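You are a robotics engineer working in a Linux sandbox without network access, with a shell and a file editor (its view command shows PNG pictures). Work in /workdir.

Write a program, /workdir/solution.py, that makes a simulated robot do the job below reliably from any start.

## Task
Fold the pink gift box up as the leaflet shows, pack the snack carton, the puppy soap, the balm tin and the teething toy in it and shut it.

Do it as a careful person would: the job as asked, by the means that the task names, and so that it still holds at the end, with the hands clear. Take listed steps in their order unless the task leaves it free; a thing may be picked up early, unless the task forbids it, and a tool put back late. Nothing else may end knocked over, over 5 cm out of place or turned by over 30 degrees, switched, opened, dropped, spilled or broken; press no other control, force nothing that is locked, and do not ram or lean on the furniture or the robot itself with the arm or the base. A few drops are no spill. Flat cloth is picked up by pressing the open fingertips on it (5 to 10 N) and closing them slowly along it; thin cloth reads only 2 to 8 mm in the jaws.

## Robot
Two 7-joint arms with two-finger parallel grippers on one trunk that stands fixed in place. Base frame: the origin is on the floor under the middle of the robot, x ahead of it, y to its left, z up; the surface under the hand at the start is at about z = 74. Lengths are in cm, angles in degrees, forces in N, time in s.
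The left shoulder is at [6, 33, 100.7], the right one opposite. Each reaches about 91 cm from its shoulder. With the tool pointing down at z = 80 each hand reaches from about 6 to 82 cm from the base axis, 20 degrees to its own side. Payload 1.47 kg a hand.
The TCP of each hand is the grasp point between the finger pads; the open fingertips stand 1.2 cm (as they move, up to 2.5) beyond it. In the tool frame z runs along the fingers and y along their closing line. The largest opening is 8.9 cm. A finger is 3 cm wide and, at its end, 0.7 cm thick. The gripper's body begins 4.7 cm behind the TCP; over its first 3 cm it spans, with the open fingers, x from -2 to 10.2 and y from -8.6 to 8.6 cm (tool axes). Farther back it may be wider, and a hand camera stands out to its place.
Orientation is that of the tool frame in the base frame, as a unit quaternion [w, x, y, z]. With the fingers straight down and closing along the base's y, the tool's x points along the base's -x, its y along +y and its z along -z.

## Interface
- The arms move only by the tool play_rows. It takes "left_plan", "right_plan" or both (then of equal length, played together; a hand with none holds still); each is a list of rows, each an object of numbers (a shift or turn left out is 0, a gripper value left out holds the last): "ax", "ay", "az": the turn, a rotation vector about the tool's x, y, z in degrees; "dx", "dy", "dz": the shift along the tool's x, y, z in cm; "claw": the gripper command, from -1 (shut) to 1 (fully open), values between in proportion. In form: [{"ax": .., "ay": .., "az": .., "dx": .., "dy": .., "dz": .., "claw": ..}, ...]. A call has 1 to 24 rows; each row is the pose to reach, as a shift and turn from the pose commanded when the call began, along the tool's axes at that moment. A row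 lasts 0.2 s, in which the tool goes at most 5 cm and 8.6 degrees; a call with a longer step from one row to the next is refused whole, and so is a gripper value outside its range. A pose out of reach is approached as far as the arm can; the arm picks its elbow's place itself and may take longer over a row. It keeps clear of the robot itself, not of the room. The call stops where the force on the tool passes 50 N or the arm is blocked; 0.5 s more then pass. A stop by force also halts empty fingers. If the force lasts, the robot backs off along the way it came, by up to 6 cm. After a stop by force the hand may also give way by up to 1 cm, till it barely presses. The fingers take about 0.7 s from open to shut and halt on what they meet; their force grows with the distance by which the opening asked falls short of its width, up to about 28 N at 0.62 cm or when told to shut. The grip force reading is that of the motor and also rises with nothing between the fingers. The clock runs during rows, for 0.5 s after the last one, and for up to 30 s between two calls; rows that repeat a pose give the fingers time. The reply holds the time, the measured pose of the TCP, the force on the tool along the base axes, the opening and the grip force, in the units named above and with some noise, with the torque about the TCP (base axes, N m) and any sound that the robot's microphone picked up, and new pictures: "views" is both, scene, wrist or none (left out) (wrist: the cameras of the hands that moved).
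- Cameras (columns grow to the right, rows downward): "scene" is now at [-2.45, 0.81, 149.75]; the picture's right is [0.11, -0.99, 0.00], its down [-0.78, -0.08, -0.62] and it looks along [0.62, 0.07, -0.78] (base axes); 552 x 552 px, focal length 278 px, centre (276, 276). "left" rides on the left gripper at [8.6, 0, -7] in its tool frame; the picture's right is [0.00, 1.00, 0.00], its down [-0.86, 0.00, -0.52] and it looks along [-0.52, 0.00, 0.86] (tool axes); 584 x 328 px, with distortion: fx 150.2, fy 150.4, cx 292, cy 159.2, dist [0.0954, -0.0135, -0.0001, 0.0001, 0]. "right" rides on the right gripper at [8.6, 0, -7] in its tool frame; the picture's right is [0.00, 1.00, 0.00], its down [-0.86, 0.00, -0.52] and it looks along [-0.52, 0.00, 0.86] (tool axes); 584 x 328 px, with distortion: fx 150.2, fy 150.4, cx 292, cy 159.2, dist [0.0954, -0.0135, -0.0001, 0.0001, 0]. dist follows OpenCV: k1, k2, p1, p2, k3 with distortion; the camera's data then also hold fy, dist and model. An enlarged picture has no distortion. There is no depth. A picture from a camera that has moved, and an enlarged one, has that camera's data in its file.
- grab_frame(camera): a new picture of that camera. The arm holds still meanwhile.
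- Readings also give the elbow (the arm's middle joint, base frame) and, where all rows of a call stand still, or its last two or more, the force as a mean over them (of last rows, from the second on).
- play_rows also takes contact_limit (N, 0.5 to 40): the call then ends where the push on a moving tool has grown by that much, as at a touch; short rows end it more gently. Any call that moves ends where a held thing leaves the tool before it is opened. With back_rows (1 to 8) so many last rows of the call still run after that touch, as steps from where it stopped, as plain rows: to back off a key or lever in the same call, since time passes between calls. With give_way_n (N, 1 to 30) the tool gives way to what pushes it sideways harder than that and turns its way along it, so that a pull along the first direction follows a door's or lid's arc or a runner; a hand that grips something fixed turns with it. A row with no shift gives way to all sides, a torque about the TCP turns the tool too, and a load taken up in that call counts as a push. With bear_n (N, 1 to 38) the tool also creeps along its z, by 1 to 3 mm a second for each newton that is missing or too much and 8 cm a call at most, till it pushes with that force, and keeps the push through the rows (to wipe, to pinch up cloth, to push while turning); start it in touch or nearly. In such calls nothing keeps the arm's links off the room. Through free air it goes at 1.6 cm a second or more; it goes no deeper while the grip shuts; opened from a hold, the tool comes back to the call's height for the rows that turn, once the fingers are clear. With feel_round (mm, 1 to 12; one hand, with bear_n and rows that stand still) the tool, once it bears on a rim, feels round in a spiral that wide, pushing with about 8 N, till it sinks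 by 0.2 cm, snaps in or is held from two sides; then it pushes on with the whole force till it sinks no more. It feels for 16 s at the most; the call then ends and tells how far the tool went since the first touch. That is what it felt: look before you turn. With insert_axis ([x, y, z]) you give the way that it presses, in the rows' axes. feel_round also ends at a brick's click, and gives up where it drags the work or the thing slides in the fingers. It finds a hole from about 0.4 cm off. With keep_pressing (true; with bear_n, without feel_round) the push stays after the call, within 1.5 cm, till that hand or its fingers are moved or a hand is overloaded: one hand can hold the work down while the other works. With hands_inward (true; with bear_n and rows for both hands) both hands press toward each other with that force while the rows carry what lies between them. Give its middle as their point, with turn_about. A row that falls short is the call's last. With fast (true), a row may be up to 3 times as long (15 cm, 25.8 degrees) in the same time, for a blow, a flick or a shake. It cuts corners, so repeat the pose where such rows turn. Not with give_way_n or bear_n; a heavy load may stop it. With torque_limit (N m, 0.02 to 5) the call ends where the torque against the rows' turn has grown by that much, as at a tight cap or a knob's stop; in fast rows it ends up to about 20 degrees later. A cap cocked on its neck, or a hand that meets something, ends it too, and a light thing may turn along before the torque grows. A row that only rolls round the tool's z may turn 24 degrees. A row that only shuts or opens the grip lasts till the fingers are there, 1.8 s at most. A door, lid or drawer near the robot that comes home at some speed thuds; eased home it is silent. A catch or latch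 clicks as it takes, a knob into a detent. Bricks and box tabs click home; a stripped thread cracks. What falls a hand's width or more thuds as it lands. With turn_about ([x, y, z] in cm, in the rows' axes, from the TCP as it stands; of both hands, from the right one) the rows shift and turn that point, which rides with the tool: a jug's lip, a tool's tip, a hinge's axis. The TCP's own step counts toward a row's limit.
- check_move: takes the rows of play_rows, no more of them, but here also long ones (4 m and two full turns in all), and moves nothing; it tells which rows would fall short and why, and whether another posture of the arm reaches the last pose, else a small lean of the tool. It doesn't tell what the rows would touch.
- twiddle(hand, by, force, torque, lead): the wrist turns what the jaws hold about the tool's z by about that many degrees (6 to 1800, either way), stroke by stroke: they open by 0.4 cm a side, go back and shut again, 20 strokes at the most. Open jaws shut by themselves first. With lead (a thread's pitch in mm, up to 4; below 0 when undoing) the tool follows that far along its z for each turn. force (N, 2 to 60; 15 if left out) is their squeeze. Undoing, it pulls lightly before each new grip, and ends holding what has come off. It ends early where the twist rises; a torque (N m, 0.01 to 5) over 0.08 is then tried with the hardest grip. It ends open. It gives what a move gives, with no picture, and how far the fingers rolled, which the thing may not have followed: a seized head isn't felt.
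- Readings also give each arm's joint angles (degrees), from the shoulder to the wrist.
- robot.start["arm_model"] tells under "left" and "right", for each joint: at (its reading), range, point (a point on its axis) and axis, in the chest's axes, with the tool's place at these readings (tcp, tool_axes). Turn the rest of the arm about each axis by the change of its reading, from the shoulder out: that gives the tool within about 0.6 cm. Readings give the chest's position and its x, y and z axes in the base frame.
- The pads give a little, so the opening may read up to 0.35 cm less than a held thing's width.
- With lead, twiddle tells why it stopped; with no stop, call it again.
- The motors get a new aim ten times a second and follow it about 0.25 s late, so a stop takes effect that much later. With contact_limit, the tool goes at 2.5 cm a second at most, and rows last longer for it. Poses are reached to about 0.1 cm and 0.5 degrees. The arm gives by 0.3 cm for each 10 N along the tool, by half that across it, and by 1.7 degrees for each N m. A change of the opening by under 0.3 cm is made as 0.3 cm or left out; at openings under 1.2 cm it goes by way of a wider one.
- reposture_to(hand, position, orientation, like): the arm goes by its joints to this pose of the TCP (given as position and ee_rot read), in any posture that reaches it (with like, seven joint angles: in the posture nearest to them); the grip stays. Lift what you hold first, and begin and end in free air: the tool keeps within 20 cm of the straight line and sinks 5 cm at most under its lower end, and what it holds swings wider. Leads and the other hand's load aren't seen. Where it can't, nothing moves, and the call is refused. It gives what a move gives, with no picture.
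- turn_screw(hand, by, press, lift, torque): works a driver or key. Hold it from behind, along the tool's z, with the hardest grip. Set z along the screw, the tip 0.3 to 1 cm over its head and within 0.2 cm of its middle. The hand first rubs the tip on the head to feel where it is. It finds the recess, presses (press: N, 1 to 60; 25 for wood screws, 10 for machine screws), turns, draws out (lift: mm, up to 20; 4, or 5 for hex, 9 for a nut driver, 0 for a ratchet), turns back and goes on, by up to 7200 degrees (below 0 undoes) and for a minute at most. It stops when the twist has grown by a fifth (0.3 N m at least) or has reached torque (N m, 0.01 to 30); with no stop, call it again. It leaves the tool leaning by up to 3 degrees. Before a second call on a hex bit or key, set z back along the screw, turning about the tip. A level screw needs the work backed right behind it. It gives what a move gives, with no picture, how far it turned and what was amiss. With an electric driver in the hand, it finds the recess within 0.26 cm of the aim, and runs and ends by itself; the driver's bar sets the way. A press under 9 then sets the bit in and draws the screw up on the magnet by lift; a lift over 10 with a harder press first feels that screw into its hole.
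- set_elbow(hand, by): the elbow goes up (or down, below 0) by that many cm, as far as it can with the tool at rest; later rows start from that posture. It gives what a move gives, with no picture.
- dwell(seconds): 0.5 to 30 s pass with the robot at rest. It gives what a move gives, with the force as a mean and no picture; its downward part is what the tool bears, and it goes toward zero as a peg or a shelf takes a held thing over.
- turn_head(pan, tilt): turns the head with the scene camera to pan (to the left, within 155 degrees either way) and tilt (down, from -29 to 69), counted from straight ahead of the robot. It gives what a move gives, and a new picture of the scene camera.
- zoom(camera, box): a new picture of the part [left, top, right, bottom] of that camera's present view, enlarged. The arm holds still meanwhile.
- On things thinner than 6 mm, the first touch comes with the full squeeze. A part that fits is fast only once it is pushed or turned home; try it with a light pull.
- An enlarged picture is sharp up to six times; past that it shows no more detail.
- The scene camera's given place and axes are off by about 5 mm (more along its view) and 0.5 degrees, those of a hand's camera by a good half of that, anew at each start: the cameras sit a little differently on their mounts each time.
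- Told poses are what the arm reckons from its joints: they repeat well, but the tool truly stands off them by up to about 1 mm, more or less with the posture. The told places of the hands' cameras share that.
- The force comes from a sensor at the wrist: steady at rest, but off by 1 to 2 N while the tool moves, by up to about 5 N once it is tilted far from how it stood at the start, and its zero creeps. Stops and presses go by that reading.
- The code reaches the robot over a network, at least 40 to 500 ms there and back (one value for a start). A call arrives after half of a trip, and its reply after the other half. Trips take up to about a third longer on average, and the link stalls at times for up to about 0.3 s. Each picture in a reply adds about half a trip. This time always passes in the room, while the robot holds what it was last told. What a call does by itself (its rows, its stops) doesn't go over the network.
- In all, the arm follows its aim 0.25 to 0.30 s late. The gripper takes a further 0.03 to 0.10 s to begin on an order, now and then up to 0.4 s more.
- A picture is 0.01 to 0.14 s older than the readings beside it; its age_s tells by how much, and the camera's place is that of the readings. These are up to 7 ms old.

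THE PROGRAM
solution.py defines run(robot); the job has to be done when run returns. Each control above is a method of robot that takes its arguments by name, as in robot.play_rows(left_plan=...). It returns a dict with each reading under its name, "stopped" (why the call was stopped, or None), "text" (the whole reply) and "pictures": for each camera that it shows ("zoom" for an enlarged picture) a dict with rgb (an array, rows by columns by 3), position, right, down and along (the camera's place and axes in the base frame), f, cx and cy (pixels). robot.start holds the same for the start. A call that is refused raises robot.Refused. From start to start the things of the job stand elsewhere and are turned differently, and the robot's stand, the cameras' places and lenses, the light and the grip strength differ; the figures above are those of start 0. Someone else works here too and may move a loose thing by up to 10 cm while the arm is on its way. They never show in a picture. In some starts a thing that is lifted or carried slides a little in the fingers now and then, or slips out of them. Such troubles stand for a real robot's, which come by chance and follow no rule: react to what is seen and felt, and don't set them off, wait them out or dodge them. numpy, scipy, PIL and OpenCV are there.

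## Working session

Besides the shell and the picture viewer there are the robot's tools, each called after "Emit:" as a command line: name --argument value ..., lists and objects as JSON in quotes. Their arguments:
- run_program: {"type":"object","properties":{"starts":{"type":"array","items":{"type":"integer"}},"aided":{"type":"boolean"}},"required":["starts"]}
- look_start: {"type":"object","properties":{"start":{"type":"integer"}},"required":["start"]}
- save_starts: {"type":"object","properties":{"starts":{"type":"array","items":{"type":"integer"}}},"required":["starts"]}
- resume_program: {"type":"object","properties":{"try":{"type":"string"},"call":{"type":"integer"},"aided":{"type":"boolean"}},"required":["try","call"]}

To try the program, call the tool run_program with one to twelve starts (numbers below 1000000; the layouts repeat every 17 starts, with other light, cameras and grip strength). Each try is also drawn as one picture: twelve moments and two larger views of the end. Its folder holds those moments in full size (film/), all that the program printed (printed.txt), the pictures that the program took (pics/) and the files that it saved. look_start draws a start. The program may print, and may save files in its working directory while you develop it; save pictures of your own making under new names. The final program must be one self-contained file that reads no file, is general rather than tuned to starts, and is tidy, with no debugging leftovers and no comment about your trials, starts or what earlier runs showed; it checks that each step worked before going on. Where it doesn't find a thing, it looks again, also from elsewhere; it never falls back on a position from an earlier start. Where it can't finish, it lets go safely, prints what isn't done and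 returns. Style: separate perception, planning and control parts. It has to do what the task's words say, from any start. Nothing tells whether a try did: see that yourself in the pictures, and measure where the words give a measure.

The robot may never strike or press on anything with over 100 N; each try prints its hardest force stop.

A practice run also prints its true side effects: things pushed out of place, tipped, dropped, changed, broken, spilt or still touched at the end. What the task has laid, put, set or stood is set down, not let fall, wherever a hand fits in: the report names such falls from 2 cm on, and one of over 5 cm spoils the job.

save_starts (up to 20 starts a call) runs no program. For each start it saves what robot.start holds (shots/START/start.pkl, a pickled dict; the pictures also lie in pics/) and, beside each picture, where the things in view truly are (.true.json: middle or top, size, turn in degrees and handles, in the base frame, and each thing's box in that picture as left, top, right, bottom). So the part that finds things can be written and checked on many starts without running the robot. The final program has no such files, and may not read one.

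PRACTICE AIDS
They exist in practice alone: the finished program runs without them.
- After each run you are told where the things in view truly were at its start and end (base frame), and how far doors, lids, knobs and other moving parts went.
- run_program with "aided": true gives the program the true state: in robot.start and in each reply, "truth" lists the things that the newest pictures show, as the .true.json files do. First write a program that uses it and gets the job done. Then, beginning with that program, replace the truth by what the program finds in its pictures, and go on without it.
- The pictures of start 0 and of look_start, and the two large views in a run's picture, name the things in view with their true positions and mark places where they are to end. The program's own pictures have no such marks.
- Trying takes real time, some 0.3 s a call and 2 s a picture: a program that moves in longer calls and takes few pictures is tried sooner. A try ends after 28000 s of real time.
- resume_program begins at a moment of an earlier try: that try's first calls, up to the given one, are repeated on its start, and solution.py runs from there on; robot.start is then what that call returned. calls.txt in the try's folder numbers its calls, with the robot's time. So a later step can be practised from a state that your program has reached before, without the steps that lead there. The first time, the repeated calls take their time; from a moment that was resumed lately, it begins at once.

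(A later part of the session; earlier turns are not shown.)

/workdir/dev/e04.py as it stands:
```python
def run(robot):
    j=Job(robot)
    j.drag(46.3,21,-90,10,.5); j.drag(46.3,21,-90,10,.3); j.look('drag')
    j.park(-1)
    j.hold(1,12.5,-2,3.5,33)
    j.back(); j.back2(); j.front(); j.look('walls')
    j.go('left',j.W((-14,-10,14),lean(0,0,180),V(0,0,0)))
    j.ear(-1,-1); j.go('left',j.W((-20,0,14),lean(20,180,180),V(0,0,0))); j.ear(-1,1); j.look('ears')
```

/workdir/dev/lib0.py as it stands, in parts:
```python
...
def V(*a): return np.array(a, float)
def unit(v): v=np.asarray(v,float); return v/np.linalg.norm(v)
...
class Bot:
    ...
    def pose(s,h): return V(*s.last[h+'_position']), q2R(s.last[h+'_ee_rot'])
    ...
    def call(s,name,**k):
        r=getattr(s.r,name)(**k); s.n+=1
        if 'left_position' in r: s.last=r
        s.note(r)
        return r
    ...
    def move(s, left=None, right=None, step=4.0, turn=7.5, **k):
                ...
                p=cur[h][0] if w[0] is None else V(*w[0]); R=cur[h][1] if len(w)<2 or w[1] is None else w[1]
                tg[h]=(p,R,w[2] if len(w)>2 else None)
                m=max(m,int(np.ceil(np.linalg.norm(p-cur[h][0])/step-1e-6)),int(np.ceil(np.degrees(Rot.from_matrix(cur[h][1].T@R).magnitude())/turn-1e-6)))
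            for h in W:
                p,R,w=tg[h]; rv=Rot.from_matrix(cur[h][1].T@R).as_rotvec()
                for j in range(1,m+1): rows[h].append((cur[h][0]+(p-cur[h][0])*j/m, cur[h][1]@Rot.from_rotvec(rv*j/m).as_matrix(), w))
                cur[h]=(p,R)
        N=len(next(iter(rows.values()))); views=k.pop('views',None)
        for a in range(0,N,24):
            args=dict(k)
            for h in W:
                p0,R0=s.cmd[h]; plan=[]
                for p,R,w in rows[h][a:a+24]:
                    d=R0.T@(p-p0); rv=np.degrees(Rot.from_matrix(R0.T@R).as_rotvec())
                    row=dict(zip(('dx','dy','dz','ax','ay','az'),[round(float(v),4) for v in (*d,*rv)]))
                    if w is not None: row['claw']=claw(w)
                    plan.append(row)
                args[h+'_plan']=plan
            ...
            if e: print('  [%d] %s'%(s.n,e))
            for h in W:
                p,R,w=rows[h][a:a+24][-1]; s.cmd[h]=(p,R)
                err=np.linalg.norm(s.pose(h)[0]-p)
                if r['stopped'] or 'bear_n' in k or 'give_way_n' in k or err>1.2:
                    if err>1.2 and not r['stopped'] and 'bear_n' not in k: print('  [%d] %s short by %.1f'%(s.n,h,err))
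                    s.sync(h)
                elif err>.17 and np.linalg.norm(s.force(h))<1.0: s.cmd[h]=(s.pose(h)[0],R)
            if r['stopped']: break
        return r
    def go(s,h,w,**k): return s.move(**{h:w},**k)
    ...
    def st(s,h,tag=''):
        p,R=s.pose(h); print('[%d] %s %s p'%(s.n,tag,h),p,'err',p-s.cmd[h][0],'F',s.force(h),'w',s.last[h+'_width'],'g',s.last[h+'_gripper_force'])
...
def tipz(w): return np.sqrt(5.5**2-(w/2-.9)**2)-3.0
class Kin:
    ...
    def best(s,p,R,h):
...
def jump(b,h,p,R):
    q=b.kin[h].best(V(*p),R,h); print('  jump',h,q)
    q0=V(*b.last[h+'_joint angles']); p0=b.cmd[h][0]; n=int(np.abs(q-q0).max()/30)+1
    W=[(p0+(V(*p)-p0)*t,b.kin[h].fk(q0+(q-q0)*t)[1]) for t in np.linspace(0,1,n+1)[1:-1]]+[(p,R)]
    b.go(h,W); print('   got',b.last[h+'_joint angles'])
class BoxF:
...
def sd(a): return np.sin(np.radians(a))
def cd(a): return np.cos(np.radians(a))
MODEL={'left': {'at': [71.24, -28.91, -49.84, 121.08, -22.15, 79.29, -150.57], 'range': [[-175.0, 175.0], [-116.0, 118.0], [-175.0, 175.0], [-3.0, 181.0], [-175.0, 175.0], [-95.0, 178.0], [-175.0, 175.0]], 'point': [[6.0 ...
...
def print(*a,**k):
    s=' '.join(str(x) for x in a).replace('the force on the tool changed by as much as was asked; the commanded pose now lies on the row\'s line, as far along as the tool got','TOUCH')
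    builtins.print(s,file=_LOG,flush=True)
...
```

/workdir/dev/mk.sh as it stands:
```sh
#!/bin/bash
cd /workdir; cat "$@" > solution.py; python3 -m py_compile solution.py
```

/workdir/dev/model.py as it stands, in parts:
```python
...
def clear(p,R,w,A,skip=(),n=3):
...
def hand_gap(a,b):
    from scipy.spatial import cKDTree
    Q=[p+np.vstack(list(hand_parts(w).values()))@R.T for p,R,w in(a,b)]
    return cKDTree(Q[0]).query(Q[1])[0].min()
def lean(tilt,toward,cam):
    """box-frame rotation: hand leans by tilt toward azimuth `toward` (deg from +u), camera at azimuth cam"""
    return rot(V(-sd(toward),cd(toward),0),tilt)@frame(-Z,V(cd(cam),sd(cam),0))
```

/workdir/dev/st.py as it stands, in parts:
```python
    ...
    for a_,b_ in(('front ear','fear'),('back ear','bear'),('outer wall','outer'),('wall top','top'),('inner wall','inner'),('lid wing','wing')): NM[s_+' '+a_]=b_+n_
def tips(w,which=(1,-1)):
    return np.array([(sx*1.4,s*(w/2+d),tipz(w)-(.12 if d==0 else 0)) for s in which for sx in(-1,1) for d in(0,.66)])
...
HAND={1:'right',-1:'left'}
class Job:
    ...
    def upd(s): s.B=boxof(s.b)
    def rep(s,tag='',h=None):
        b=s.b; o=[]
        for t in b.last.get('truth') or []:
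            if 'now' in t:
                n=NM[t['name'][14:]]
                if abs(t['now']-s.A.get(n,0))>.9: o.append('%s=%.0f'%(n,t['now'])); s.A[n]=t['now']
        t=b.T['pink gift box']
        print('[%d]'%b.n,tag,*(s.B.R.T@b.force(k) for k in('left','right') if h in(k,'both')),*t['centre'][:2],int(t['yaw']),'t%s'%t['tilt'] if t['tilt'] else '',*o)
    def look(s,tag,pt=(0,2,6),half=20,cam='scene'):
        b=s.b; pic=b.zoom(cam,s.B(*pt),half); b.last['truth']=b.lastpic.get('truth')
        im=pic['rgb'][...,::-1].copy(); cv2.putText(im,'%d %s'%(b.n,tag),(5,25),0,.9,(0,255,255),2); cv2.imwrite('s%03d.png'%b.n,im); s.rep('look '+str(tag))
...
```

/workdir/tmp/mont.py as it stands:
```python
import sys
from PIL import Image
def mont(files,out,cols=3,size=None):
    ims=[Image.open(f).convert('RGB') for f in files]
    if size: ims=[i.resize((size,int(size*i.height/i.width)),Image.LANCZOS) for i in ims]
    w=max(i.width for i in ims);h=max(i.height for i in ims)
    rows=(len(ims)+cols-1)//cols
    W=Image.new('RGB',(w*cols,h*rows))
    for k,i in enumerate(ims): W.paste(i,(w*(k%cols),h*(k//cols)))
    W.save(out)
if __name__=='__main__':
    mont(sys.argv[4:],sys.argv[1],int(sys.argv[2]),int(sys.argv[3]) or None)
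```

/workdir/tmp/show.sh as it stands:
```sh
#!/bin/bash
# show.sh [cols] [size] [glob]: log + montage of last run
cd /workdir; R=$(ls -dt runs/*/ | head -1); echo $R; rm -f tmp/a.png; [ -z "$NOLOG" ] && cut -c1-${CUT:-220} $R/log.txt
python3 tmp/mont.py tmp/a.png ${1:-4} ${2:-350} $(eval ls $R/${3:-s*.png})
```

View /workdir/tmp/a.png

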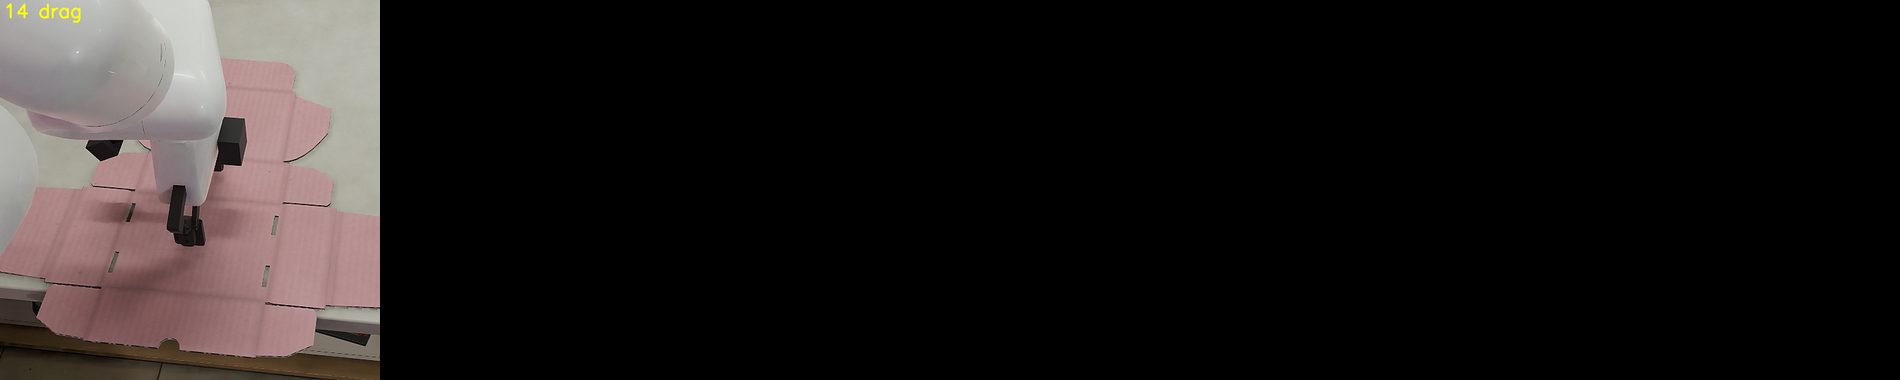

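```bash
cd /workdir
cat > tmp/k.py <<'E'
exec(open('/workdir/dev/lib0.py').read().split('import builtins')[0]); exec(open('/workdir/dev/model.py').read())
K={h:Kin(MODEL[h],V(0,0,100.7)) for h in MODEL}
def t(h,tag,pt,*L):
    for c in((43,10),(43,20),(53.5,20)):
        B=BoxF(c,-90); R=lean(*L); q=K[h].best(B(*(V(*pt)-R@V(0,0,2.4))),B.R@R,h); print(h,tag,L,c,None if q is None else q.round())
if __name__=='__main__':
    t('left','front',(0,-11,-1),45,-90,180)
    t('left','front',(0,-11,-1),45,-90,90)
    t('left','wing',(-11,19,0),45,180,90)
    t('left','side',(-20,-5,-1),35,180,90)
    t('left','side',(-20,-5,-1),35,180,-90)
    t('left','sq',(-8,-1,3),0,180,-90)
    t('right','side',(20,-5,-1),35,0,90)
    t('right','side',(20,-5,-1),35,0,-90)
    t('right','sq',(8,-1,3),0,0,-90)
E
python3 tmp/k.py
```

```text
left front (45, -90, 180) (43, 10) [  87.    9.  -27.  160. -107.   36. -106.]
left front (45, -90, 180) (43, 20) [  70.   -2.  -26.  174. -129.   40. -100.]
left front (45, -90, 180) (53.5, 20) [  58.   11.  -30.  156. -146.   30.  -95.]
left front (45, -90, 90) (43, 10) [-32. -54. 111. 170. -14. -16. 104.]
left front (45, -90, 90) (43, 20) [  59.   -2.  -15.  174. -129.   40.  170.]
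left front (45, -90, 90) (53.5, 20) [-77. -63. 118. 169. -13. -52.  81.]
left wing (45, 180, 90) (43, 10) [ 32.  54. -47.  98.  84.  84. -51.]
left wing (45, 180, 90) (43, 20) [ 17.  55. -43.  93.  76.  87. -55.]
left wing (45, 180, 90) (53.5, 20) [  3.  71. -36.  56.  76.  90. -39.]
left side (35, 180, 90) (43, 10) [ 52.  26. -66. 148.  71.  63. -72.]
left side (35, 180, 90) (43, 20) [ 23.  26. -54. 139.  58.  65. -76.]
left side (35, 180, 90) (53.5, 20) [ 21.  40. -51. 120.  65.  75. -70.]
left side (35, 180, -90) (43, 10) [ 53.  27. -66. 148.  71.  64. 108.]
left side (35, 180, -90) (43, 20) [ 25.  28. -56. 139.  59.  67. 103.]
left side (35, 180, -90) (53.5, 20) [ 22.  41. -52. 120.  65.  76. 110.]
left sq (0, 180, -90) (43, 10) [ 117.  -76.  -88.  138.  -79.   81. -106.]
left sq (0, 180, -90) (43, 20) [  96.  -52.  -90.  145.  -66.   60. -126.]
left sq (0, 180, -90) (53.5, 20) [ 45.  20. -39. 128.  21.  38. 171.]
right side (35, 0, 90) (43, 10) [ 126.  -40. -116.  156.   -9.    2.   12.]
right side (35, 0, 90) (43, 20) [ 152.  -40. -123.  148.   -3.   -5.   22.]
right side (35, 0, 90) (53.5, 20) [ 76.  43. -53. 122.  94.  58. -39.]
right side (35, 0, -90) (43, 10) [ 116.  -58. -117.  149.  -71.   16. -122.]
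right side (35, 0, -90) (43, 20) [ 151.  -42. -129.  146.  -42.   -4. -127.]
right side (35, 0, -90) (53.5, 20) [ 51.  59. -46. 101. -87. -67. -44.]
right sq (0, 0, -90) (43, 10) [  82.   27.  -40.  120.   26.   42. -154.]
right sq (0, 0, -90) (43, 20) [  66.   34.  -17.  102.   13.   46. -137.]
right sq (0, 0, -90) (53.5, 20) [  65.   50.  -31.   78.   27.   59. -150.]
```

```bash
cd /workdir
cat > dev/plan.py <<'E'
def finger(w,sides=(1,-1)):
    """corner points of the fingertips and of the plates on their backs (tool frame)"""
    t=tipz(w); P=[(1.4,0,.12),(1.4,.66,0),(.75,1.25,.9)]
    return np.array([(sx*x,s*(w/2+y),t-z) for s in sides for sx in(-1,1) for x,y,z in P])
def support(R,C,n,soft=.03):
    d=C@R.T@n; wt=np.exp(-(d-d.min())/soft); return (C*wt[:,None]).sum(0)/wt.sum()
def tilt(lu,lv,cam): return lean(np.hypot(lu,lv),np.degrees(np.arctan2(lv,lu)),cam)
def place(pt,R,loc,w=0): return (V(*pt)-R@V(*loc),R,w)
def tip_at(pt,R,w=0): return place(pt,R,(0,0,tipz(w)),w)
def against(pt,n,R,w=0,gap=0):
    """fingertips over pt of a card face with outward normal n"""
    p=V(*pt)-R@V(0,0,tipz(w)); d=((p+finger(w)@R.T-pt)@n).min()
    return (p+n*(.13+gap-d),R,w)
def shift(W,*d): return (W[0]+V(*d),W[1],W[2])
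def out_az(sg): return 90-90*sg
def back_pose(a,gap=0,out=0):
    R=tilt(-45,0,90)
    return against(V(-11.0-out,5.9,.13)+12.9*V(0,cd(a),sd(a)),V(0,sd(a),-cd(a)),R,0,gap)
def front_pose(a,u=5.5):
    t=np.interp(a,[40,120],[32,20]); R=tilt(0,-t,0)
    d=V(0,-cd(a),sd(a)); n=V(0,-sd(a),-cd(a)); H=V(u,-5.9,.13)
    e=np.interp(a,[0,25,50],[1.9,1.2,.8]); dl=max(0,90-t-a)
    side=np.sign(R[1,1])
    W=place(H+d*(5.75-e*cd(dl))+n*(.13+e*sd(dl)),R,(0,side*1.25,tipz(0)-.9))
    m=((W[0]+finger(0)@R.T-H)@n).min()
    return shift(W,*(n*max(0,.13-m)))
def ear_pose(sg,fb,a,r=3.9,z=.55,gap=0):
    d=V(sg*cd(a),-fb*sd(a),0); n=V(sg*sd(a),fb*cd(a),0)
    lu=np.interp(a,[0,70,110,160],[33,33,20,5] if fb>0 else [15,15,10,5])
    lv=np.interp(a,[0,40,90,160],[15,10,-8,-22] if fb>0 else [15,10,0,-8])
    R=tilt(sg*lu,fb*lv,out_az(sg))
    if fb>0: r=r+np.interp(a,[40,90],[.9,0])
    p=against(V(sg*8.48,fb*5.9,0)+d*r,n,R,0,gap)[0]; p[2]=z-(finger(0)@R[2]).min()
    return (p,R,0)
def hold_pose(sg,u,v,w=0,t=25,z=.5):
    R=tilt(sg*t,0,out_az(sg)); return place((sg*u,v,z),R,support(R,finger(w),Z),w)
E
cat > tmp/c.py <<'E'
exec(open('/workdir/dev/lib0.py').read().split('import builtins')[0]); exec(open('/workdir/dev/model.py').read()); exec(open('/workdir/dev/plan.py').read())
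K={h:Kin(MODEL[h],V(0,0,100.7)) for h in MODEL}
def ck(tag,W,A,skip=(),other=None,h=None):
    q=None
    if h:
        q=[]
        for c in((43,22),(53.5,22)):
            B=BoxF(c,-90); x=K[h].best(B(*W[0]),B.R@W[1],h); q.append(None if x is None else x.round().astype(int))
    print(tag,*['%.1f %s/%s'%c for c in clear(*W,A,skip,3)],'' if other is None else 'H%.1f'%hand_gap(W,other),*(q or []),sep=' | ')
E
cat > tmp/c1.py <<'E'
exec(open('/workdir/tmp/c.py').read())
for a in(7,30,60,85): ck('back1 %d'%a,back_pose(a),dict(back=a),['wingL'],hold_pose(1,3,0),'left')
ck('hold',hold_pose(1,3,0),dict(back=80),['base'],h='right')
for a in(110,150): ck('back2 %d'%a,back_pose(a),dict(back=a-8,lid=8,wingL=8),['wingL'],hold_pose(1,18.5,1.3,5),'left')
ck('hold',hold_pose(1,18.5,1.3,5),dict(back=140,lid=8),['innerR'],h='right')
H=hold_pose(-1,4,.6); ck('hold',H,dict(back=85,front=138,lid=5),['base'],h='left')
for a in(-10,30,60,100,138): ck('front %d'%a,front_pose(a),dict(back=85,front=a),['front'],H,'right')
for fb,n in((-1,'fearR'),(1,'bearR')):
  for a in(-15,20,50,70,90,110,135,160): ck('%s %d'%(n,a),ear_pose(1,fb,a),{'back':90,'front':90,'fearR':90,n:a},[n,'base','outerR'],H)
E
python3 tmp/c1.py
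```

```text
back1 7 | 1.0 link-1/table | 1.5 body/table | 1.5 link+1/wingL | H19.4 | [ 14  55 -42  91  74  87 -56] | [  0  72 -36  53  75  91 -39]
back1 30 | 1.0 link+1/wingL | 1.5 link-1/wingL | 2.7 pad+1/lid | H17.9 | [ 19  51 -50  95  74  92 -55] | [  4  65 -39  59  75  94 -39]
back1 60 | 1.1 link+1/wingL | 1.5 link-1/wingL | 2.6 pad+1/lid | H15.4 | [ 26  40 -57 105  68  93 -55] | [ 11  53 -45  76  73  97 -43]
back1 85 | 1.4 link+1/wingL | 1.6 link-1/wingL | 2.6 pad+1/lid | H12.9 | [ 35  31 -65 116  63  92 -56] | [ 20  45 -54  91  71  98 -48]
hold | 1.9 body/lid | 1.9 link-1/lid | 1.9 body/back |  | [ 31  40  23 106   7  18 130] | [ 34  50  14  83  16  31 119]
back2 110 | 2.1 link-1/wingL | 2.2 link+1/wingL | 2.7 pad+1/lid | H27.1 | [ 40  17 -67 128  54  82 -56] | [ 30  40 -62 104  69  97 -54]
back2 150 | 2.6 pad+1/lid | 3.0 link-1/wingL | 3.1 pad-1/lid | H27.2 | [ 66 -32 -94 147  11  51 -32] | [ 34  34 -63 122  66  88 -63]
hold | 1.6 pad+1/topR | 1.6 pad-1/topR | 1.7 pad-1/bearR |  | [ 84  34 -46 122  78  42  71] | [ 68  46 -44 102  74  52  74]
hold | 0.6 link-1/front | 0.7 body/flap | 0.7 body/lid |  | [ 52  14 -50 144  58  43  43] | [ 46  34 -50 121  65  58  44]
front -10 | -1.4 link+1/table | -0.6 body/table | -0.3 link-1/table | H10.2 | [  94   40  -25  115  -40   24 -159] | [  78   44  -20  106  -42   22 -167]
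front 30 | 1.6 pad-1/fearR | 1.9 link-1/front | 1.9 pad+1/fearR | H9.5 | [  94   33  -25  117  -39   29 -163] | [ 94  43 -37 110 -14  21 171]
front 60 | 1.5 pad-1/fearR | 1.9 pad+1/fearR | 2.1 plate-1/fearR | H8.7 | [110  37 -44 118  -8  26 171] | [ 88  39 -33 107 -13  25 165]
front 100 | 1.4 pad-1/fearR | 1.5 pad+1/fearR | 2.1 plate-1/fearR | H6.4 | [ 93  33 -31 113 -10  30 165] | [ 85  43 -35 100   6  31 145]
front 138 | 1.4 pad-1/fearR | 1.4 pad+1/fearR | 2.2 plate-1/fearR | H5.0 | [ 91  37 -33 109   2  30 154] | [ 78  46 -30  94   8  34 141]
fearR -15 | 0.8 link-1/fearR | 2.3 pad-1/topR | 2.3 link+1/fearR | H14.1
fearR 20 | 0.7 link-1/fearR | 0.7 pad+1/topR | 0.7 pad-1/topR | H13.2
fearR 50 | 0.9 link-1/fearR | 1.0 pad+1/topR | 1.0 pad-1/topR | H12.0
fearR 70 | 1.2 link-1/fearR | 1.5 link+1/fearR | 1.8 pad+1/topR | H10.8
fearR 90 | 0.9 link+1/fearR | 1.0 link-1/fearR | 1.9 link+1/front | H8.9
fearR 110 | 0.5 link+1/fearR | 0.9 link+1/front | 1.3 link-1/fearR | H7.2
fearR 135 | 0.1 link+1/fearR | 0.8 link+1/front | 0.9 body/flap | H4.9
fearR 160 | 0.0 link+1/fearR | 0.3 link+1/front | 0.9 body/flap | H2.9
bearR -15 | 1.6 link+1/bearR | 2.2 pad+1/topR | 2.5 pad+1/innerR | H14.6
bearR 20 | 0.3 pad-1/topR | 0.4 pad+1/topR | 0.7 pad-1/innerR | H14.0
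bearR 50 | 0.8 box/wingR | 0.8 pad-1/topR | 0.8 pad+1/topR | H12.7
bearR 70 | 1.7 body/wingR | 1.8 pad+1/topR | 1.8 pad-1/topR | H11.4
bearR 90 | -0.1 body/wingR | 1.1 link-1/wingR | 1.4 plate+1/fearR | H9.9
bearR 110 | 0.3 plate+1/fearR | 0.5 link-1/wingR | 0.6 link+1/fearR | H8.5
bearR 135 | -0.1 link+1/fearR | 0.1 plate+1/fearR | 0.5 body/fearR | H5.7
bearR 160 | 0.1 link-1/lid | 0.3 body/wingR | 0.3 body/lid | H2.8
```

```bash
cd /workdir && python3 - <<'E'
s=open('dev/plan.py').read()
a=s.index('def front_pose'); b=s.index('def ear_pose')
s=s[:a]+'''def front_pose(a,u=5):
    t=np.interp(a,[40,120],[38,28]); R=tilt(0,-t,90)
    d=V(0,-cd(a),sd(a)); n=V(0,-sd(a),-cd(a)); H=V(u,-5.9,.13)
    e=np.interp(a,[0,25,50],[2.0,1.5,1.1]); dl=max(0,90-t-a)
    return place(H+d*(5.75-e*cd(dl))+n*(.13+e*sd(dl)),R,(1.5,0,tipz(0)))
'''+s[b:]
s=s.replace("[15,10,0,-8]","[15,10,0,-16]").replace("[33,33,20,5] if","[33,33,27,5] if")
open('dev/plan.py','w').write(s)
s=open('dev/lib0.py').read()
s=s.replace('''        for a in range(0,N,24):
            args=dict(k)''','''        a=0
        while a<N:
            args=dict(k)''').replace("            if r['stopped']: break\n","""            if r['stopped'] and 'left the tool' in r['text']: a+=int(r['text'].split('stopped in row ')[1].split()[0])-1; continue
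            if r['stopped']: break
            a+=24
""")
s=s.replace("q=b.kin[h].best(V(*p),R,h); print('  jump',h,q)","q=b.kin[h].best(V(*p),R,h)").replace("b.go(h,W); print('   got',b.last[h+'_joint angles'])","b.go(h,W)")
open('dev/lib0.py','w').write(s)
s=open('dev/st.py').read()
s=s[:s.index('def tips(')]+s[s.index('HAND={'):s.index('    def W(s')]+'''    def T(s,W): return (s.B(*W[0]),s.B.R@W[1],W[2])
    def go(s,h,W,**k): return s.b.go(h,[s.T(w) for w in ([W] if isinstance(W,tuple) else W)],**k)
    def now(s,h): p,R=s.b.pose(h); return (s.B.R.T@(p-s.B.o),s.B.R.T@R,None)
    def axis(s,h,d): return [float(v) for v in s.b.cmd[h][1].T@s.B.d(*d)]
    def up(s,h,z): p=s.b.cmd[h][0]; s.b.go(h,(V(p[0],p[1],max(p[2],74+z)),None))
    def back_off(s,h,d): p,R=s.b.cmd[h]; s.b.go(h,(p-R[:,2]*d,None))
    def jump(s,h,W): W=s.T(W); s.b.go(h,(None,None,W[2])); jump(s.b,h,W[0],W[1])
    def q(s,h): return np.round(s.b.last[h+'_joint angles']).astype(int)
    def park(s,sg,z=16):
        h=HAND[sg]; s.up(h,z); s.jump(h,(V(sg*27,-4,z),tilt(sg*15,0,90-60*sg),0))
    def hold(s,sg,u,v,w=0,t=25,F=30,z=10):
        h=HAND[sg]; W=hold_pose(sg,u,v,w,t)
        s.jump(h,shift(W,0,0,z)); s.go(h,W)
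        s.b.go(h,[(None,None)]*4,bear_n=F,insert_axis=s.axis(h,(0,0,-1)),keep_pressing=True,give_way_n=1); s.rep('hold',h); s.upd()
    def dwell(s,t): s.b.call('dwell',seconds=t)
    def drag(s,x,y,yaw,F=10,step=.5):
        h='left'; R=tilt(0,0,180); w=8.9; c=(0,6)
        s.jump(h,tip_at((*c,5),R,w)); s.go(h,tip_at((*c,.5),R,w))
        s.b.go(h,[(None,None)]*3,bear_n=F); W=s.now(h); o=s.B.o[:2]; d=V(x,y)-o
        s.B=BoxF(o+d*1.12+unit(d)*.6,yaw); s.go(h,W,bear_n=F,step=step,turn=4); s.rep('drag',h); s.up(h,4); s.upd()
    def back(s):
        L,R='left','right'
        s.jump(L,shift(back_pose(3,0,4),0,0,5)); s.go(L,back_pose(5,0,4))
        W=tip_at((4,-9,.5),tilt(15,0,60)); s.jump(R,shift(W,0,0,6)); s.go(R,W); s.go(R,shift(W,0,0,-1.2),step=.25); s.rep('tipped',R)
        s.go(L,back_pose(5.5),step=1); s.look('under',(0,8,2),25)
        s.go(R,shift(W,0,0,.5),step=.3); s.up(R,7); s.upd(); s.hold(1,2,0,z=4)
        s.go(L,[back_pose(a) for a in np.arange(8,31,3)]); s.rep('30',L)
        s.go(L,[back_pose(a) for a in np.arange(35,86,5)]); s.rep('85',L); s.look('85',(0,8,8),25)
        s.go(L,[back_pose(a) for a in np.arange(80,29,-10)]); s.rep('rel',L)
        s.up(R,6); s.hold(1,18.5,1.3,5,z=4)
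        s.go(L,[back_pose(a) for a in np.arange(35,121,5)]); s.rep('120',L)
        s.go(L,[back_pose(a) for a in np.arange(125,146,5)]); s.rep('145',L); s.look('145',(0,0,6),25); s.dwell(25); s.rep('held',L)
        s.go(L,[back_pose(a) for a in np.arange(140,59,-8)]+[back_pose(60,0,8)]); s.rep('rel',L)
        s.park(1); s.park(-1); s.upd()
    def front(s):
        h='right'; W=front_pose(-12)
        s.jump(h,shift(W,0,-2,10)); s.go(h,[shift(W,0,-2,0),W],step=2); s.rep('under %s'%s.q(h),h)
        s.go(h,[front_pose(a) for a in np.arange(-8,31,4)]); s.rep('30',h)
        s.go(h,[front_pose(a) for a in np.arange(35,141,5)]); s.rep('140',h); s.look('140'); s.dwell(25); s.rep('held',h)
        s.go(h,[front_pose(a) for a in np.arange(135,59,-8)]+[shift(front_pose(60),0,-2,6)]); s.rep('rel',h); s.upd()
    def ear(s,sg,fb,top=150,t=22):
        h=HAND[sg]; n=('fear' if fb<0 else 'bear')+('R' if sg>0 else 'L'); P=lambda a,**k: ear_pose(sg,fb,a,**k)
        W=P(-20); s.jump(h,shift(W,sg*6,0,8)); s.go(h,[shift(W,sg*4,0,.3),W],step=2); s.rep('pre %s %s'%(n,s.q(h)),h)
        s.go(h,[P(a) for a in np.arange(-10,91,7)]); s.rep('90 %s'%s.q(h),h)
        s.go(h,[P(a) for a in np.linspace(95,top,10)]); s.rep('top %s'%s.q(h),h); s.look(n); s.dwell(t); s.rep('held',h)
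        s.go(h,[P(a) for a in np.linspace(top,105,6)]); s.back_off(h,9); s.rep('rel',h); s.upd()
        s.go(h,shift(s.now(h),sg*8,0,1))
'''
open('dev/st.py','w').write(s)
open('dev/e04.py','w').write('''def run(robot):
    j=Job(robot)
    j.drag(43,20,-90)
    if np.linalg.norm(j.B.o[:2]-V(43,20))>.5: j.drag(43,20,-90)
    j.back()
    j.hold(-1,4,.6); j.front(); j.look('walls')
    j.park(1,12); j.ear(1,1); j.ear(1,-1); j.park(1); j.back_off('left',9); j.park(-1)
    j.hold(1,4,0); j.ear(-1,1); j.ear(-1,-1); j.look('ears')
''')
E
echo 'cd /workdir; dev/mk.sh dev/lib0.py dev/model.py dev/plan.py dev/st.py dev/$1.py' > m; chmod +x m; ./m e04
```

```text
(no output)
```

Emit:
run_program --starts '[5]' --aided true

```text
start 5: the program ran to its end; ended at 327 s after 113 calls; force stops 0; side effects: gift box is still touched; picture: runs/016_start5/film.png
truly, at the start (base frame, cm): pink gift box middle [55.5, 22.3, 74.1], turned -88.0 degrees; snack carton middle [59.9, -24.0, 75.8], turned -159.0 degrees; pink gift box inside top [55.9, 22.3, 74.3], turned -88.0 degrees; puppy soap middle [65.9, -29.1, 75.7], turned -152.0 degrees; balm tin middle [60.9, -16.2, 75.7], turned -156.0 degrees; teething toy middle [54.9, -11.8, 75.7], turned -151.0 degrees; pink gift box right front ear middle [47.3, 10.8, 74.1], turned to -0.0 degrees (shut 90.0, open 0.0); pink gift box front wall middle [46.7, 21.9, 74.1], turned to 0.0 degrees (shut 90.0, open 0.0); pink gift box right outer wall middle [56.0, 10.6, 74.1], turned to -0.0 degrees (shut 90.0, open 0.0); pink gift box right wall top middle [56.1, 7.3, 74.1], turned to 0.0 degrees (shut 90.0, open 0.0); pink gift box right inner wall middle [56.3, 4.2, 74.1], turned to 0.0 degrees (shut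 90.0, open 0.0); gift goods board middle [60.1, -20.7, 74.6], turned -156.0 degrees; pink gift box left front ear middle [46.4, 33.0, 74.1], turned to -0.0 degrees (shut 90.0, open 0.0); pink gift box right back ear middle [64.6, 11.6, 74.1], turned to 0.0 degrees (shut 90.0, open 0.0); pink gift box back wall middle [64.3, 22.7, 74.1], turned to -0.0 degrees (shut 90.0, open 0.0); pink gift box left outer wall middle [55.0, 34.0, 74.1], turned to -0.0 degrees (shut 90.0, open 0.0)
truly, at the end (base frame, cm): pink gift box middle [42.8, 20.0, 74.1], turned -92.0 degrees; snack carton middle [59.9, -24.0, 75.8], turned -159.0 degrees; pink gift box inside top [43.2, 20.0, 74.3], turned -92.0 degrees; puppy soap middle [65.9, -29.1, 75.7], turned -152.0 degrees; balm tin middle [60.9, -16.2, 75.7], turned -156.0 degrees; teething toy middle [54.9, -11.8, 75.7], turned -151.0 degrees; pink gift box right front ear middle [38.6, 11.6, 77.4], turned to 88.2 degrees (shut 90.0, open 0.0); pink gift box front wall middle [36.4, 20.2, 77.0], turned to 78.2 degrees (shut 90.0, open 0.0); pink gift box right outer wall middle [42.4, 8.2, 74.2], turned to 0.0 degrees (shut 90.0, open 0.0); pink gift box back wall middle [51.7, 19.6, 74.2], turned to 1.0 degrees (shut 90.0, open 0.0); pink gift box right back ear middle [51.1, 8.5, 74.2], turned to 0.0 degrees (shut 90.0, open 0.0); pink gift box right wall top middle [42.3, 5.0, 74.2], turned to -0.1 degrees (shut 90.0, open 0.0); pink gift box left inner wall middle [43.6, 38.1, 74.2], turned to -0.0 degrees (shut 90.0, open 0.0); pink gift box left front ear middle [39.3, 28.7, 77.4], turned to 88.4 degrees (shut 90.0, open 0.0); pink gift box left wall top middle [43.4, 34.9, 74.2], turned to -0.0 degrees (shut 90.0, open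 0.0); pink gift box right inner wall middle [42.1, 1.8, 74.2], turned to 0.1 degrees (shut 90.0, open 0.0)
truly, parts that move: pink gift box right front ear turns from 90 (shut) to 0 (open) degrees: -0 at the start, -4.6 to 148.2 on the way, 88.2 at the end; pink gift box front wall turns from 90 (shut) to 0 (open) degrees: 0 at the start, -0.7 to 136.8 on the way, 78.2 at the end; pink gift box right outer wall turns from 90 (shut) to 0 (open) degrees: -0 at the start, -0 to -0 on the way, 0 at the end; pink gift box right wall top turns from 90 (shut) to 0 (open) degrees: 0 at the start, -0.1 to 0 on the way, -0.1 at the end; pink gift box right inner wall turns from 90 (shut) to 0 (open) degrees: 0 at the start, 0 to 0.1 on the way, 0.1 at the end; pink gift box left front ear turns from 90 (shut) to 0 (open) degrees: -0 at the start, -4.6 to 147.9 on the way, 88.4 at the end; pink gift box right back ear turns from 90 (shut) to 0 (open) degrees: 0 at the start, 0 to 0 on the way, 0 at the end; pink gift box back wall turns from 90 (shut) to 0 (open) degrees: -0 at the start, -1 to 14.1 on the way, 1 at the end
```

```bash
cd /workdir && CUT=150 tmp/show.sh 5 380
```

```text
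runs/016_start5/
[7] drag [-0.7  3.4  9.7] 43.1 19.7 -90 
[16] tipped [-0.4  0.4  1.1] 42.8 19.8 -90 t15
[18] look under 42.7 19.8 -90 t14
[24] hold [ 6.18 -4.39 27.5 ] 42.7 19.5 -91  wingL=8 back=7 lid=3
[25] 30 [-0.11  0.7  -1.6 ] 42.8 19.5 -92  wingL=40 back=14 lid=8
[26] 85 [0.3  0.11 0.3 ] 42.8 19.5 -92  back=1
[27] look 85 42.8 19.5 -92 
[28] rel [ 0.2 -0.2  0.4] 42.8 19.5 -92  wingL=21 lid=0
  [29] right short by 2.0
[33] hold [ 2.69 -4.85 28.6 ] 42.7 19.4 -92 
[34] 120 [ 0.41 -0.19  0.2 ] 42.7 19.4 -92 
[35] 145 [ 0.31 -0.29  0.3 ] 42.7 19.4 -92 
[36] look 145 42.7 19.4 -92 
[37] held [ 0.3  -0.09  0.1 ] 42.7 19.4 -92 
[38] rel [0.69 0.22 0.1 ] 42.7 19.4 -92 
  [39] stopped in row 3 (right hand): the held thing left the tool; the commanded pose is now the measured one
[49] hold [ 0.8  -2.97 26.2 ] 42.7 19.4 -92 
[52] under [ 93  38 -21 117 -54  31 128] [-0.29 -0.41 -0.6 ] 42.7 19.4 -92 
[53] 30 [ 0.79 -2.47 -3.6 ] 42.7 19.4 -92  front=27
[54] 140 [ 2.7  -5.61  2.9 ] 42.7 19.4 -92  front=136 fearR=-3 fearL=-3
[55] look 140 42.7 19.4 -92 
[56] held [ 1.04 -4.07  2.1 ] 42.8 19.4 -92  fearR=-5 fearL=-5
[57] rel [-0.09 -0.3  -0.6 ] 42.8 19.4 -92  front=81 fearL=-1 fearR=-1
[58] look walls 42.8 19.4 -92 
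[64] pre bearR [ 50  42 -26  98  67  60  78] [ 0.08  0.5  -1.  ] 42.8 19.4 -92 
[65] 90 [ 69  29 -22 121  87  22  64] [-0.22  0.49 -0.8 ] 42.8 19.4 -92 
[66] top [ 97  46 -45 112  47  21 116] [ 0.01 -0.2  -0.8 ] 42.8 19.4 -92 
[67] look bearR 42.8 19.4 -92 
[68] held [ 0.12 -0.5  -0.7 ] 42.8 19.4 -92 
[70] rel [-0.3  -0.01 -1.1 ] 42.8 19.4 -92 
[74] pre fearR [ 76  18 -19 142  -4   0 156] [-0.09 -0.3  -1.  ] 42.8 19.4 -92 
[75] 90 [ 39  26  10 122   9  23 132] [ 0.9  -0.07 -0.9 ] 42.8 19.4 -92  fearR=89 front=85
[76] top [ 40  38  11  97  10  50 134] [ 0.69  0.32 -0.8 ] 42.8 19.4 -92  fearR=148 front=78
[77] look fearR 42.8 19.4 -92 
[78] held [ 0.08  0.6  -0.7 ] 42.9 19.4 -92 
[80] rel [-0.2  -0.01 -0.5 ] 42.9 19.4 -92  fearR=88
  [85] left short by 1.5
[92] hold [ 6.8  -5.57 26.9 ] 42.7 19.8 -92 
[95] pre bearL [  8  36 -23 105  42  74  49] [0.4  0.11 0.4 ] 42.7 19.9 -92 
[96] 90 [ 12  11 -22 143  59  42  28] [-0.1  0.1  0.4] 42.8 19.9 -92 
[97] top [ 27   8  -8 150  85   4  24] [-0.3  -0.01  0.4 ] 42.8 19.9 -92 
[98] look bearL 42.8 19.9 -92 
[99] held [ 0.1 -0.1  0.4] 42.8 19.9 -92 
[101] rel [0.3  0.11 0.4 ] 42.8 19.9 -92 
[105] pre fearL [ 34 -16 -36 173  51   8  37] [ 0.1 -0.1  0.7] 42.8 19.9 -92 
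[106] 90 [ 36   4 -35 151  32  30  60] [-0.8   0.07  0.5 ] 42.8 19.9 -92  fearL=90 front=88
[107] top [ 42  12 -33 140  20  45  80] [-0.74  1.07  0.8 ] 42.8 19.9 -92  fearL=148 front=79
[108] look fearL 42.8 19.9 -92 
[109] held [-0.52  0.48  0.3 ] 42.8 20.0 -92 
[111] rel [-0.   0.1  0.2] 42.8 20.0 -92  fearL=88
[113] look ears 42.8 20.0 -92 
```

View /workdir/tmp/a.png

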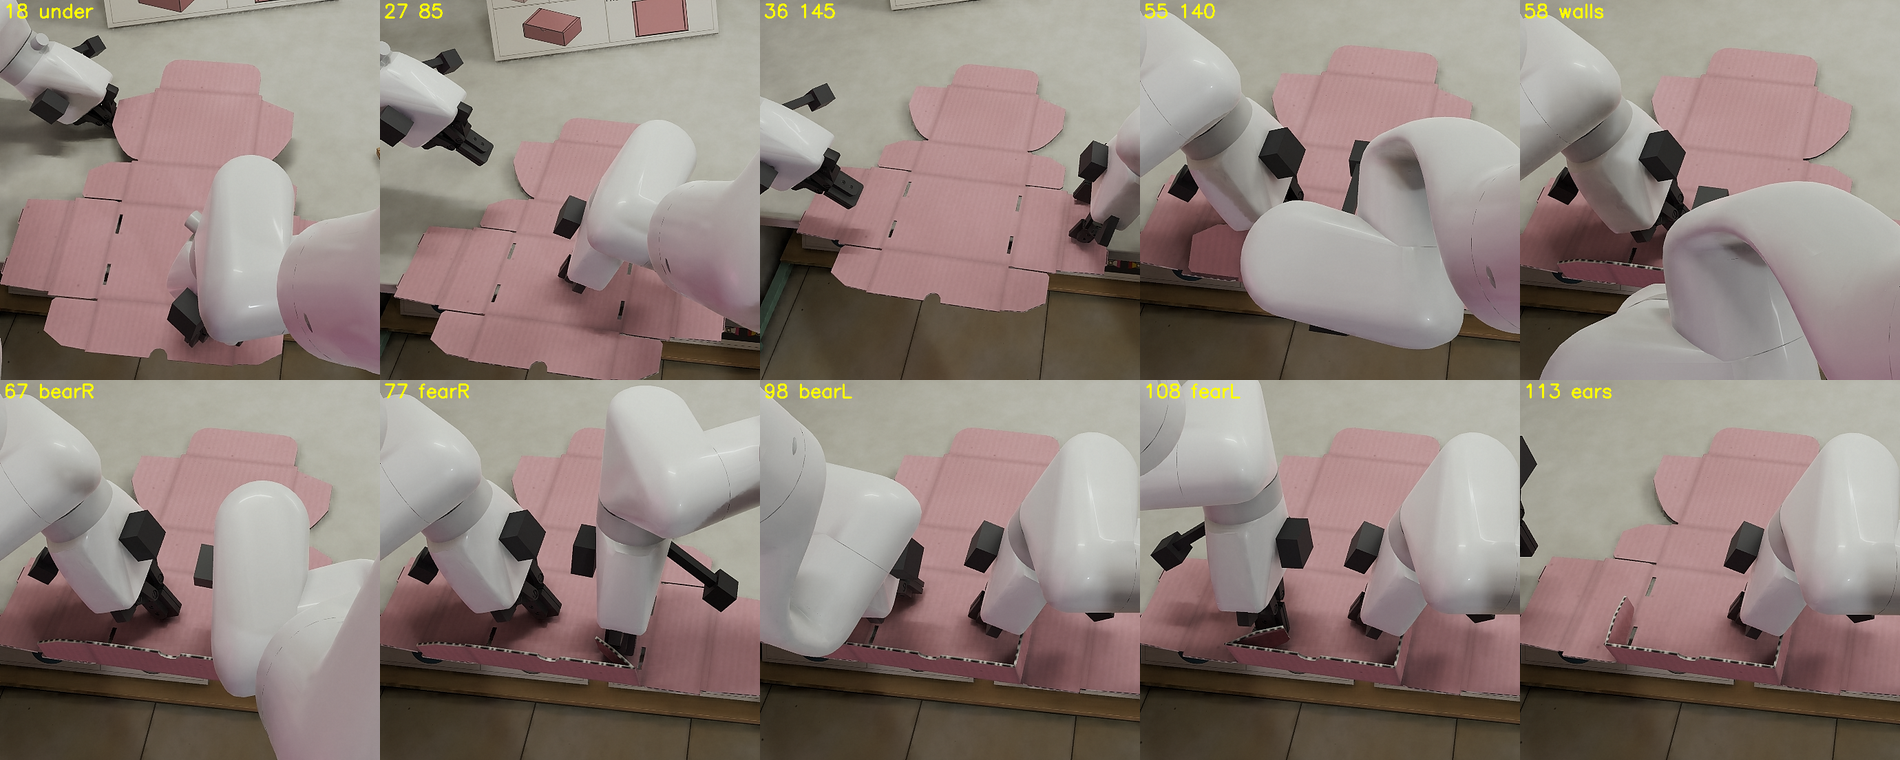

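```bash
cd /workdir && python3 - <<'E'
s=open('dev/plan.py').read()
s=s.replace("R=tilt(-45,0,90)\n    return against(V(-11.0-out,5.9,.13)+12.9*","R=tilt(-np.interp(a,[60,120],[55,35]),0,90)\n    return against(V(-5.5-out,5.9,.13)+19.2*")
open('dev/plan.py','w').write(s)
s=open('dev/st.py').read()
s=s.replace("s.go(L,back_pose(5,0,4))","s.go(L,back_pose(8,0,4))").replace("back_pose(5.5)","back_pose(8)").replace("shift(W,0,0,-1.2)","shift(W,0,0,-.9)").replace("np.arange(8,31,3)","np.arange(10,31,3)").replace("np.arange(125,146,5)","np.arange(125,144,3)")
open('dev/st.py','w').write(s)
E
./m e04; sed -i '/^H=/,$d' tmp/c1.py; sed -i "s/\['wingL'\]/['flap']/; s/in(7,/in(8,/" tmp/c1.py; python3 tmp/c1.py | grep back
```

```text
back1 8 | 0.5 pad+1/lid | 0.5 pad-1/lid | 0.7 link-1/table | H21.3 | [ 10  65 -40  73  85  96 -48] | None
back1 30 | 1.0 pad+1/lid | 1.0 pad-1/lid | 1.3 link+1/flap | H18.7 | [ 16  57 -48  81  85 101 -47] | None
back1 60 | 0.8 pad-1/lid | 1.1 pad+1/lid | 1.3 link+1/flap | H14.3 | [ 107  -64 -102  104   -7   60   -1] | [ 11  58 -48  66  86 106 -35]
back1 85 | 1.2 pad-1/lid | 1.4 link+1/flap | 1.7 plate-1/lid | H10.3 | [ 90 -52 -91 121  -7  59   3] | [ 31  43 -63  90  75 103 -41]
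hold | 1.9 body/lid | 1.9 link-1/lid | 1.9 body/back |  | [ 31  40  23 106   7  18 130] | [ 34  50  14  83  16  31 119]
back2 110 | 1.6 pad-1/lid | 1.8 link+1/flap | 1.9 link-1/flap | H22.4 | [ 37 -15 -48 137  30  64 -25] | [ 45  18 -62 113  53  81 -38]
back2 150 | 0.8 pad-1/lid | 1.2 pad+1/lid | 1.4 plate-1/lid | H23.1 | [ 36 -40 -55 163   3  49 -12] | [ 41  -5 -51 142  38  55 -36]
```

Emit:
run_program --starts '[5]' --aided true

```text
start 5: the program ran to its end; ended at 328 s after 114 calls; force stops 0; side effects: gift box is still touched; picture: runs/017_start5/film.png
truly, at the start (base frame, cm): pink gift box middle [55.5, 22.3, 74.1], turned -88.0 degrees; snack carton middle [59.9, -24.0, 75.8], turned -159.0 degrees; pink gift box inside top [55.9, 22.3, 74.3], turned -88.0 degrees; puppy soap middle [65.9, -29.1, 75.7], turned -152.0 degrees; balm tin middle [60.9, -16.2, 75.7], turned -156.0 degrees; teething toy middle [54.9, -11.8, 75.7], turned -151.0 degrees; pink gift box right front ear middle [47.3, 10.8, 74.1], turned to -0.0 degrees (shut 90.0, open 0.0); pink gift box front wall middle [46.7, 21.9, 74.1], turned to 0.0 degrees (shut 90.0, open 0.0); pink gift box right outer wall middle [56.0, 10.6, 74.1], turned to -0.0 degrees (shut 90.0, open 0.0); pink gift box right wall top middle [56.1, 7.3, 74.1], turned to 0.0 degrees (shut 90.0, open 0.0); pink gift box right inner wall middle [56.3, 4.2, 74.1], turned to 0.0 degrees (shut 90.0, open 0.0); gift goods board middle [60.1, -20.7, 74.6], turned -156.0 degrees; pink gift box left front ear middle [46.4, 33.0, 74.1], turned to -0.0 degrees (shut 90.0, open 0.0); pink gift box right back ear middle [64.6, 11.6, 74.1], turned to 0.0 degrees (shut 90.0, open 0.0); pink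 gift box back wall middle [64.3, 22.7, 74.1], turned to -0.0 degrees (shut 90.0, open 0.0); pink gift box left outer wall middle [55.0, 34.0, 74.1], turned to -0.0 degrees (shut 90.0, open 0.0)
truly, at the end (base frame, cm): pink gift box middle [43.6, 20.1, 74.1], turned -91.0 degrees; snack carton middle [59.9, -24.0, 75.8], turned -159.0 degrees; pink gift box inside top [44.0, 20.1, 74.3], turned -91.0 degrees; puppy soap middle [65.9, -29.1, 75.7], turned -152.0 degrees; balm tin middle [60.9, -16.2, 75.7], turned -156.0 degrees; teething toy middle [54.9, -11.8, 75.7], turned -151.0 degrees; pink gift box right front ear middle [39.5, 11.6, 77.4], turned to 88.7 degrees (shut 90.0, open 0.0); pink gift box right back ear middle [47.6, 11.0, 77.5], turned to 77.8 degrees (shut 90.0, open 0.0); pink gift box back wall middle [50.3, 20.0, 77.0], turned to 75.0 degrees (shut 90.0, open 0.0); pink gift box front wall middle [37.1, 20.2, 76.9], turned to 77.2 degrees (shut 90.0, open 0.0); pink gift box right outer wall middle [43.5, 8.3, 74.2], turned to 0.0 degrees (shut 90.0, open 0.0); pink gift box right wall top middle [43.4, 5.1, 74.2], turned to -0.2 degrees (shut 90.0, open 0.0); pink gift box lid middle [52.4, 20.0, 85.3], turned to 0.8 degrees (shut 90.0, open 0.0); pink gift box left inner wall middle [43.8, 38.2, 74.2], turned to -0.0 degrees (shut 90.0, open 0.0); pink gift box left back ear middle [47.8, 28.6, 77.5], turned to 88.3 degrees (shut 90.0, open 0.0); pink gift box left front ear middle [39.7, 28.7, 77.4], turned to 87.9 degrees (shut 90.0, open 0.0)
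truly, parts that move: pink gift box right front ear turns from 90 (shut) to 0 (open) degrees: -0 at the start, -0.9 to 149 on the way, 88.7 at the end; pink gift box front wall turns from 90 (shut) to 0 (open) degrees: 0 at the start, -0.7 to 134.7 on the way, 77.2 at the end; pink gift box right outer wall turns from 90 (shut) to 0 (open) degrees: -0 at the start, -0 to -0 on the way, 0 at the end; pink gift box right wall top turns from 90 (shut) to 0 (open) degrees: 0 at the start, -0.3 to 0 on the way, -0.2 at the end; pink gift box right inner wall turns from 90 (shut) to 0 (open) degrees: 0 at the start, 0 to 0.3 on the way, 0.2 at the end; pink gift box left front ear turns from 90 (shut) to 0 (open) degrees: -0 at the start, -0.9 to 147 on the way, 87.9 at the end; pink gift box right back ear turns from 90 (shut) to 0 (open) degrees: 0 at the start, -1.3 to 147.9 on the way, 77.8 at the end; pink gift box back wall turns from 90 (shut) to 0 (open) degrees: -0 at the start, -0.7 to 113.6 on the way, 75 at the end
```

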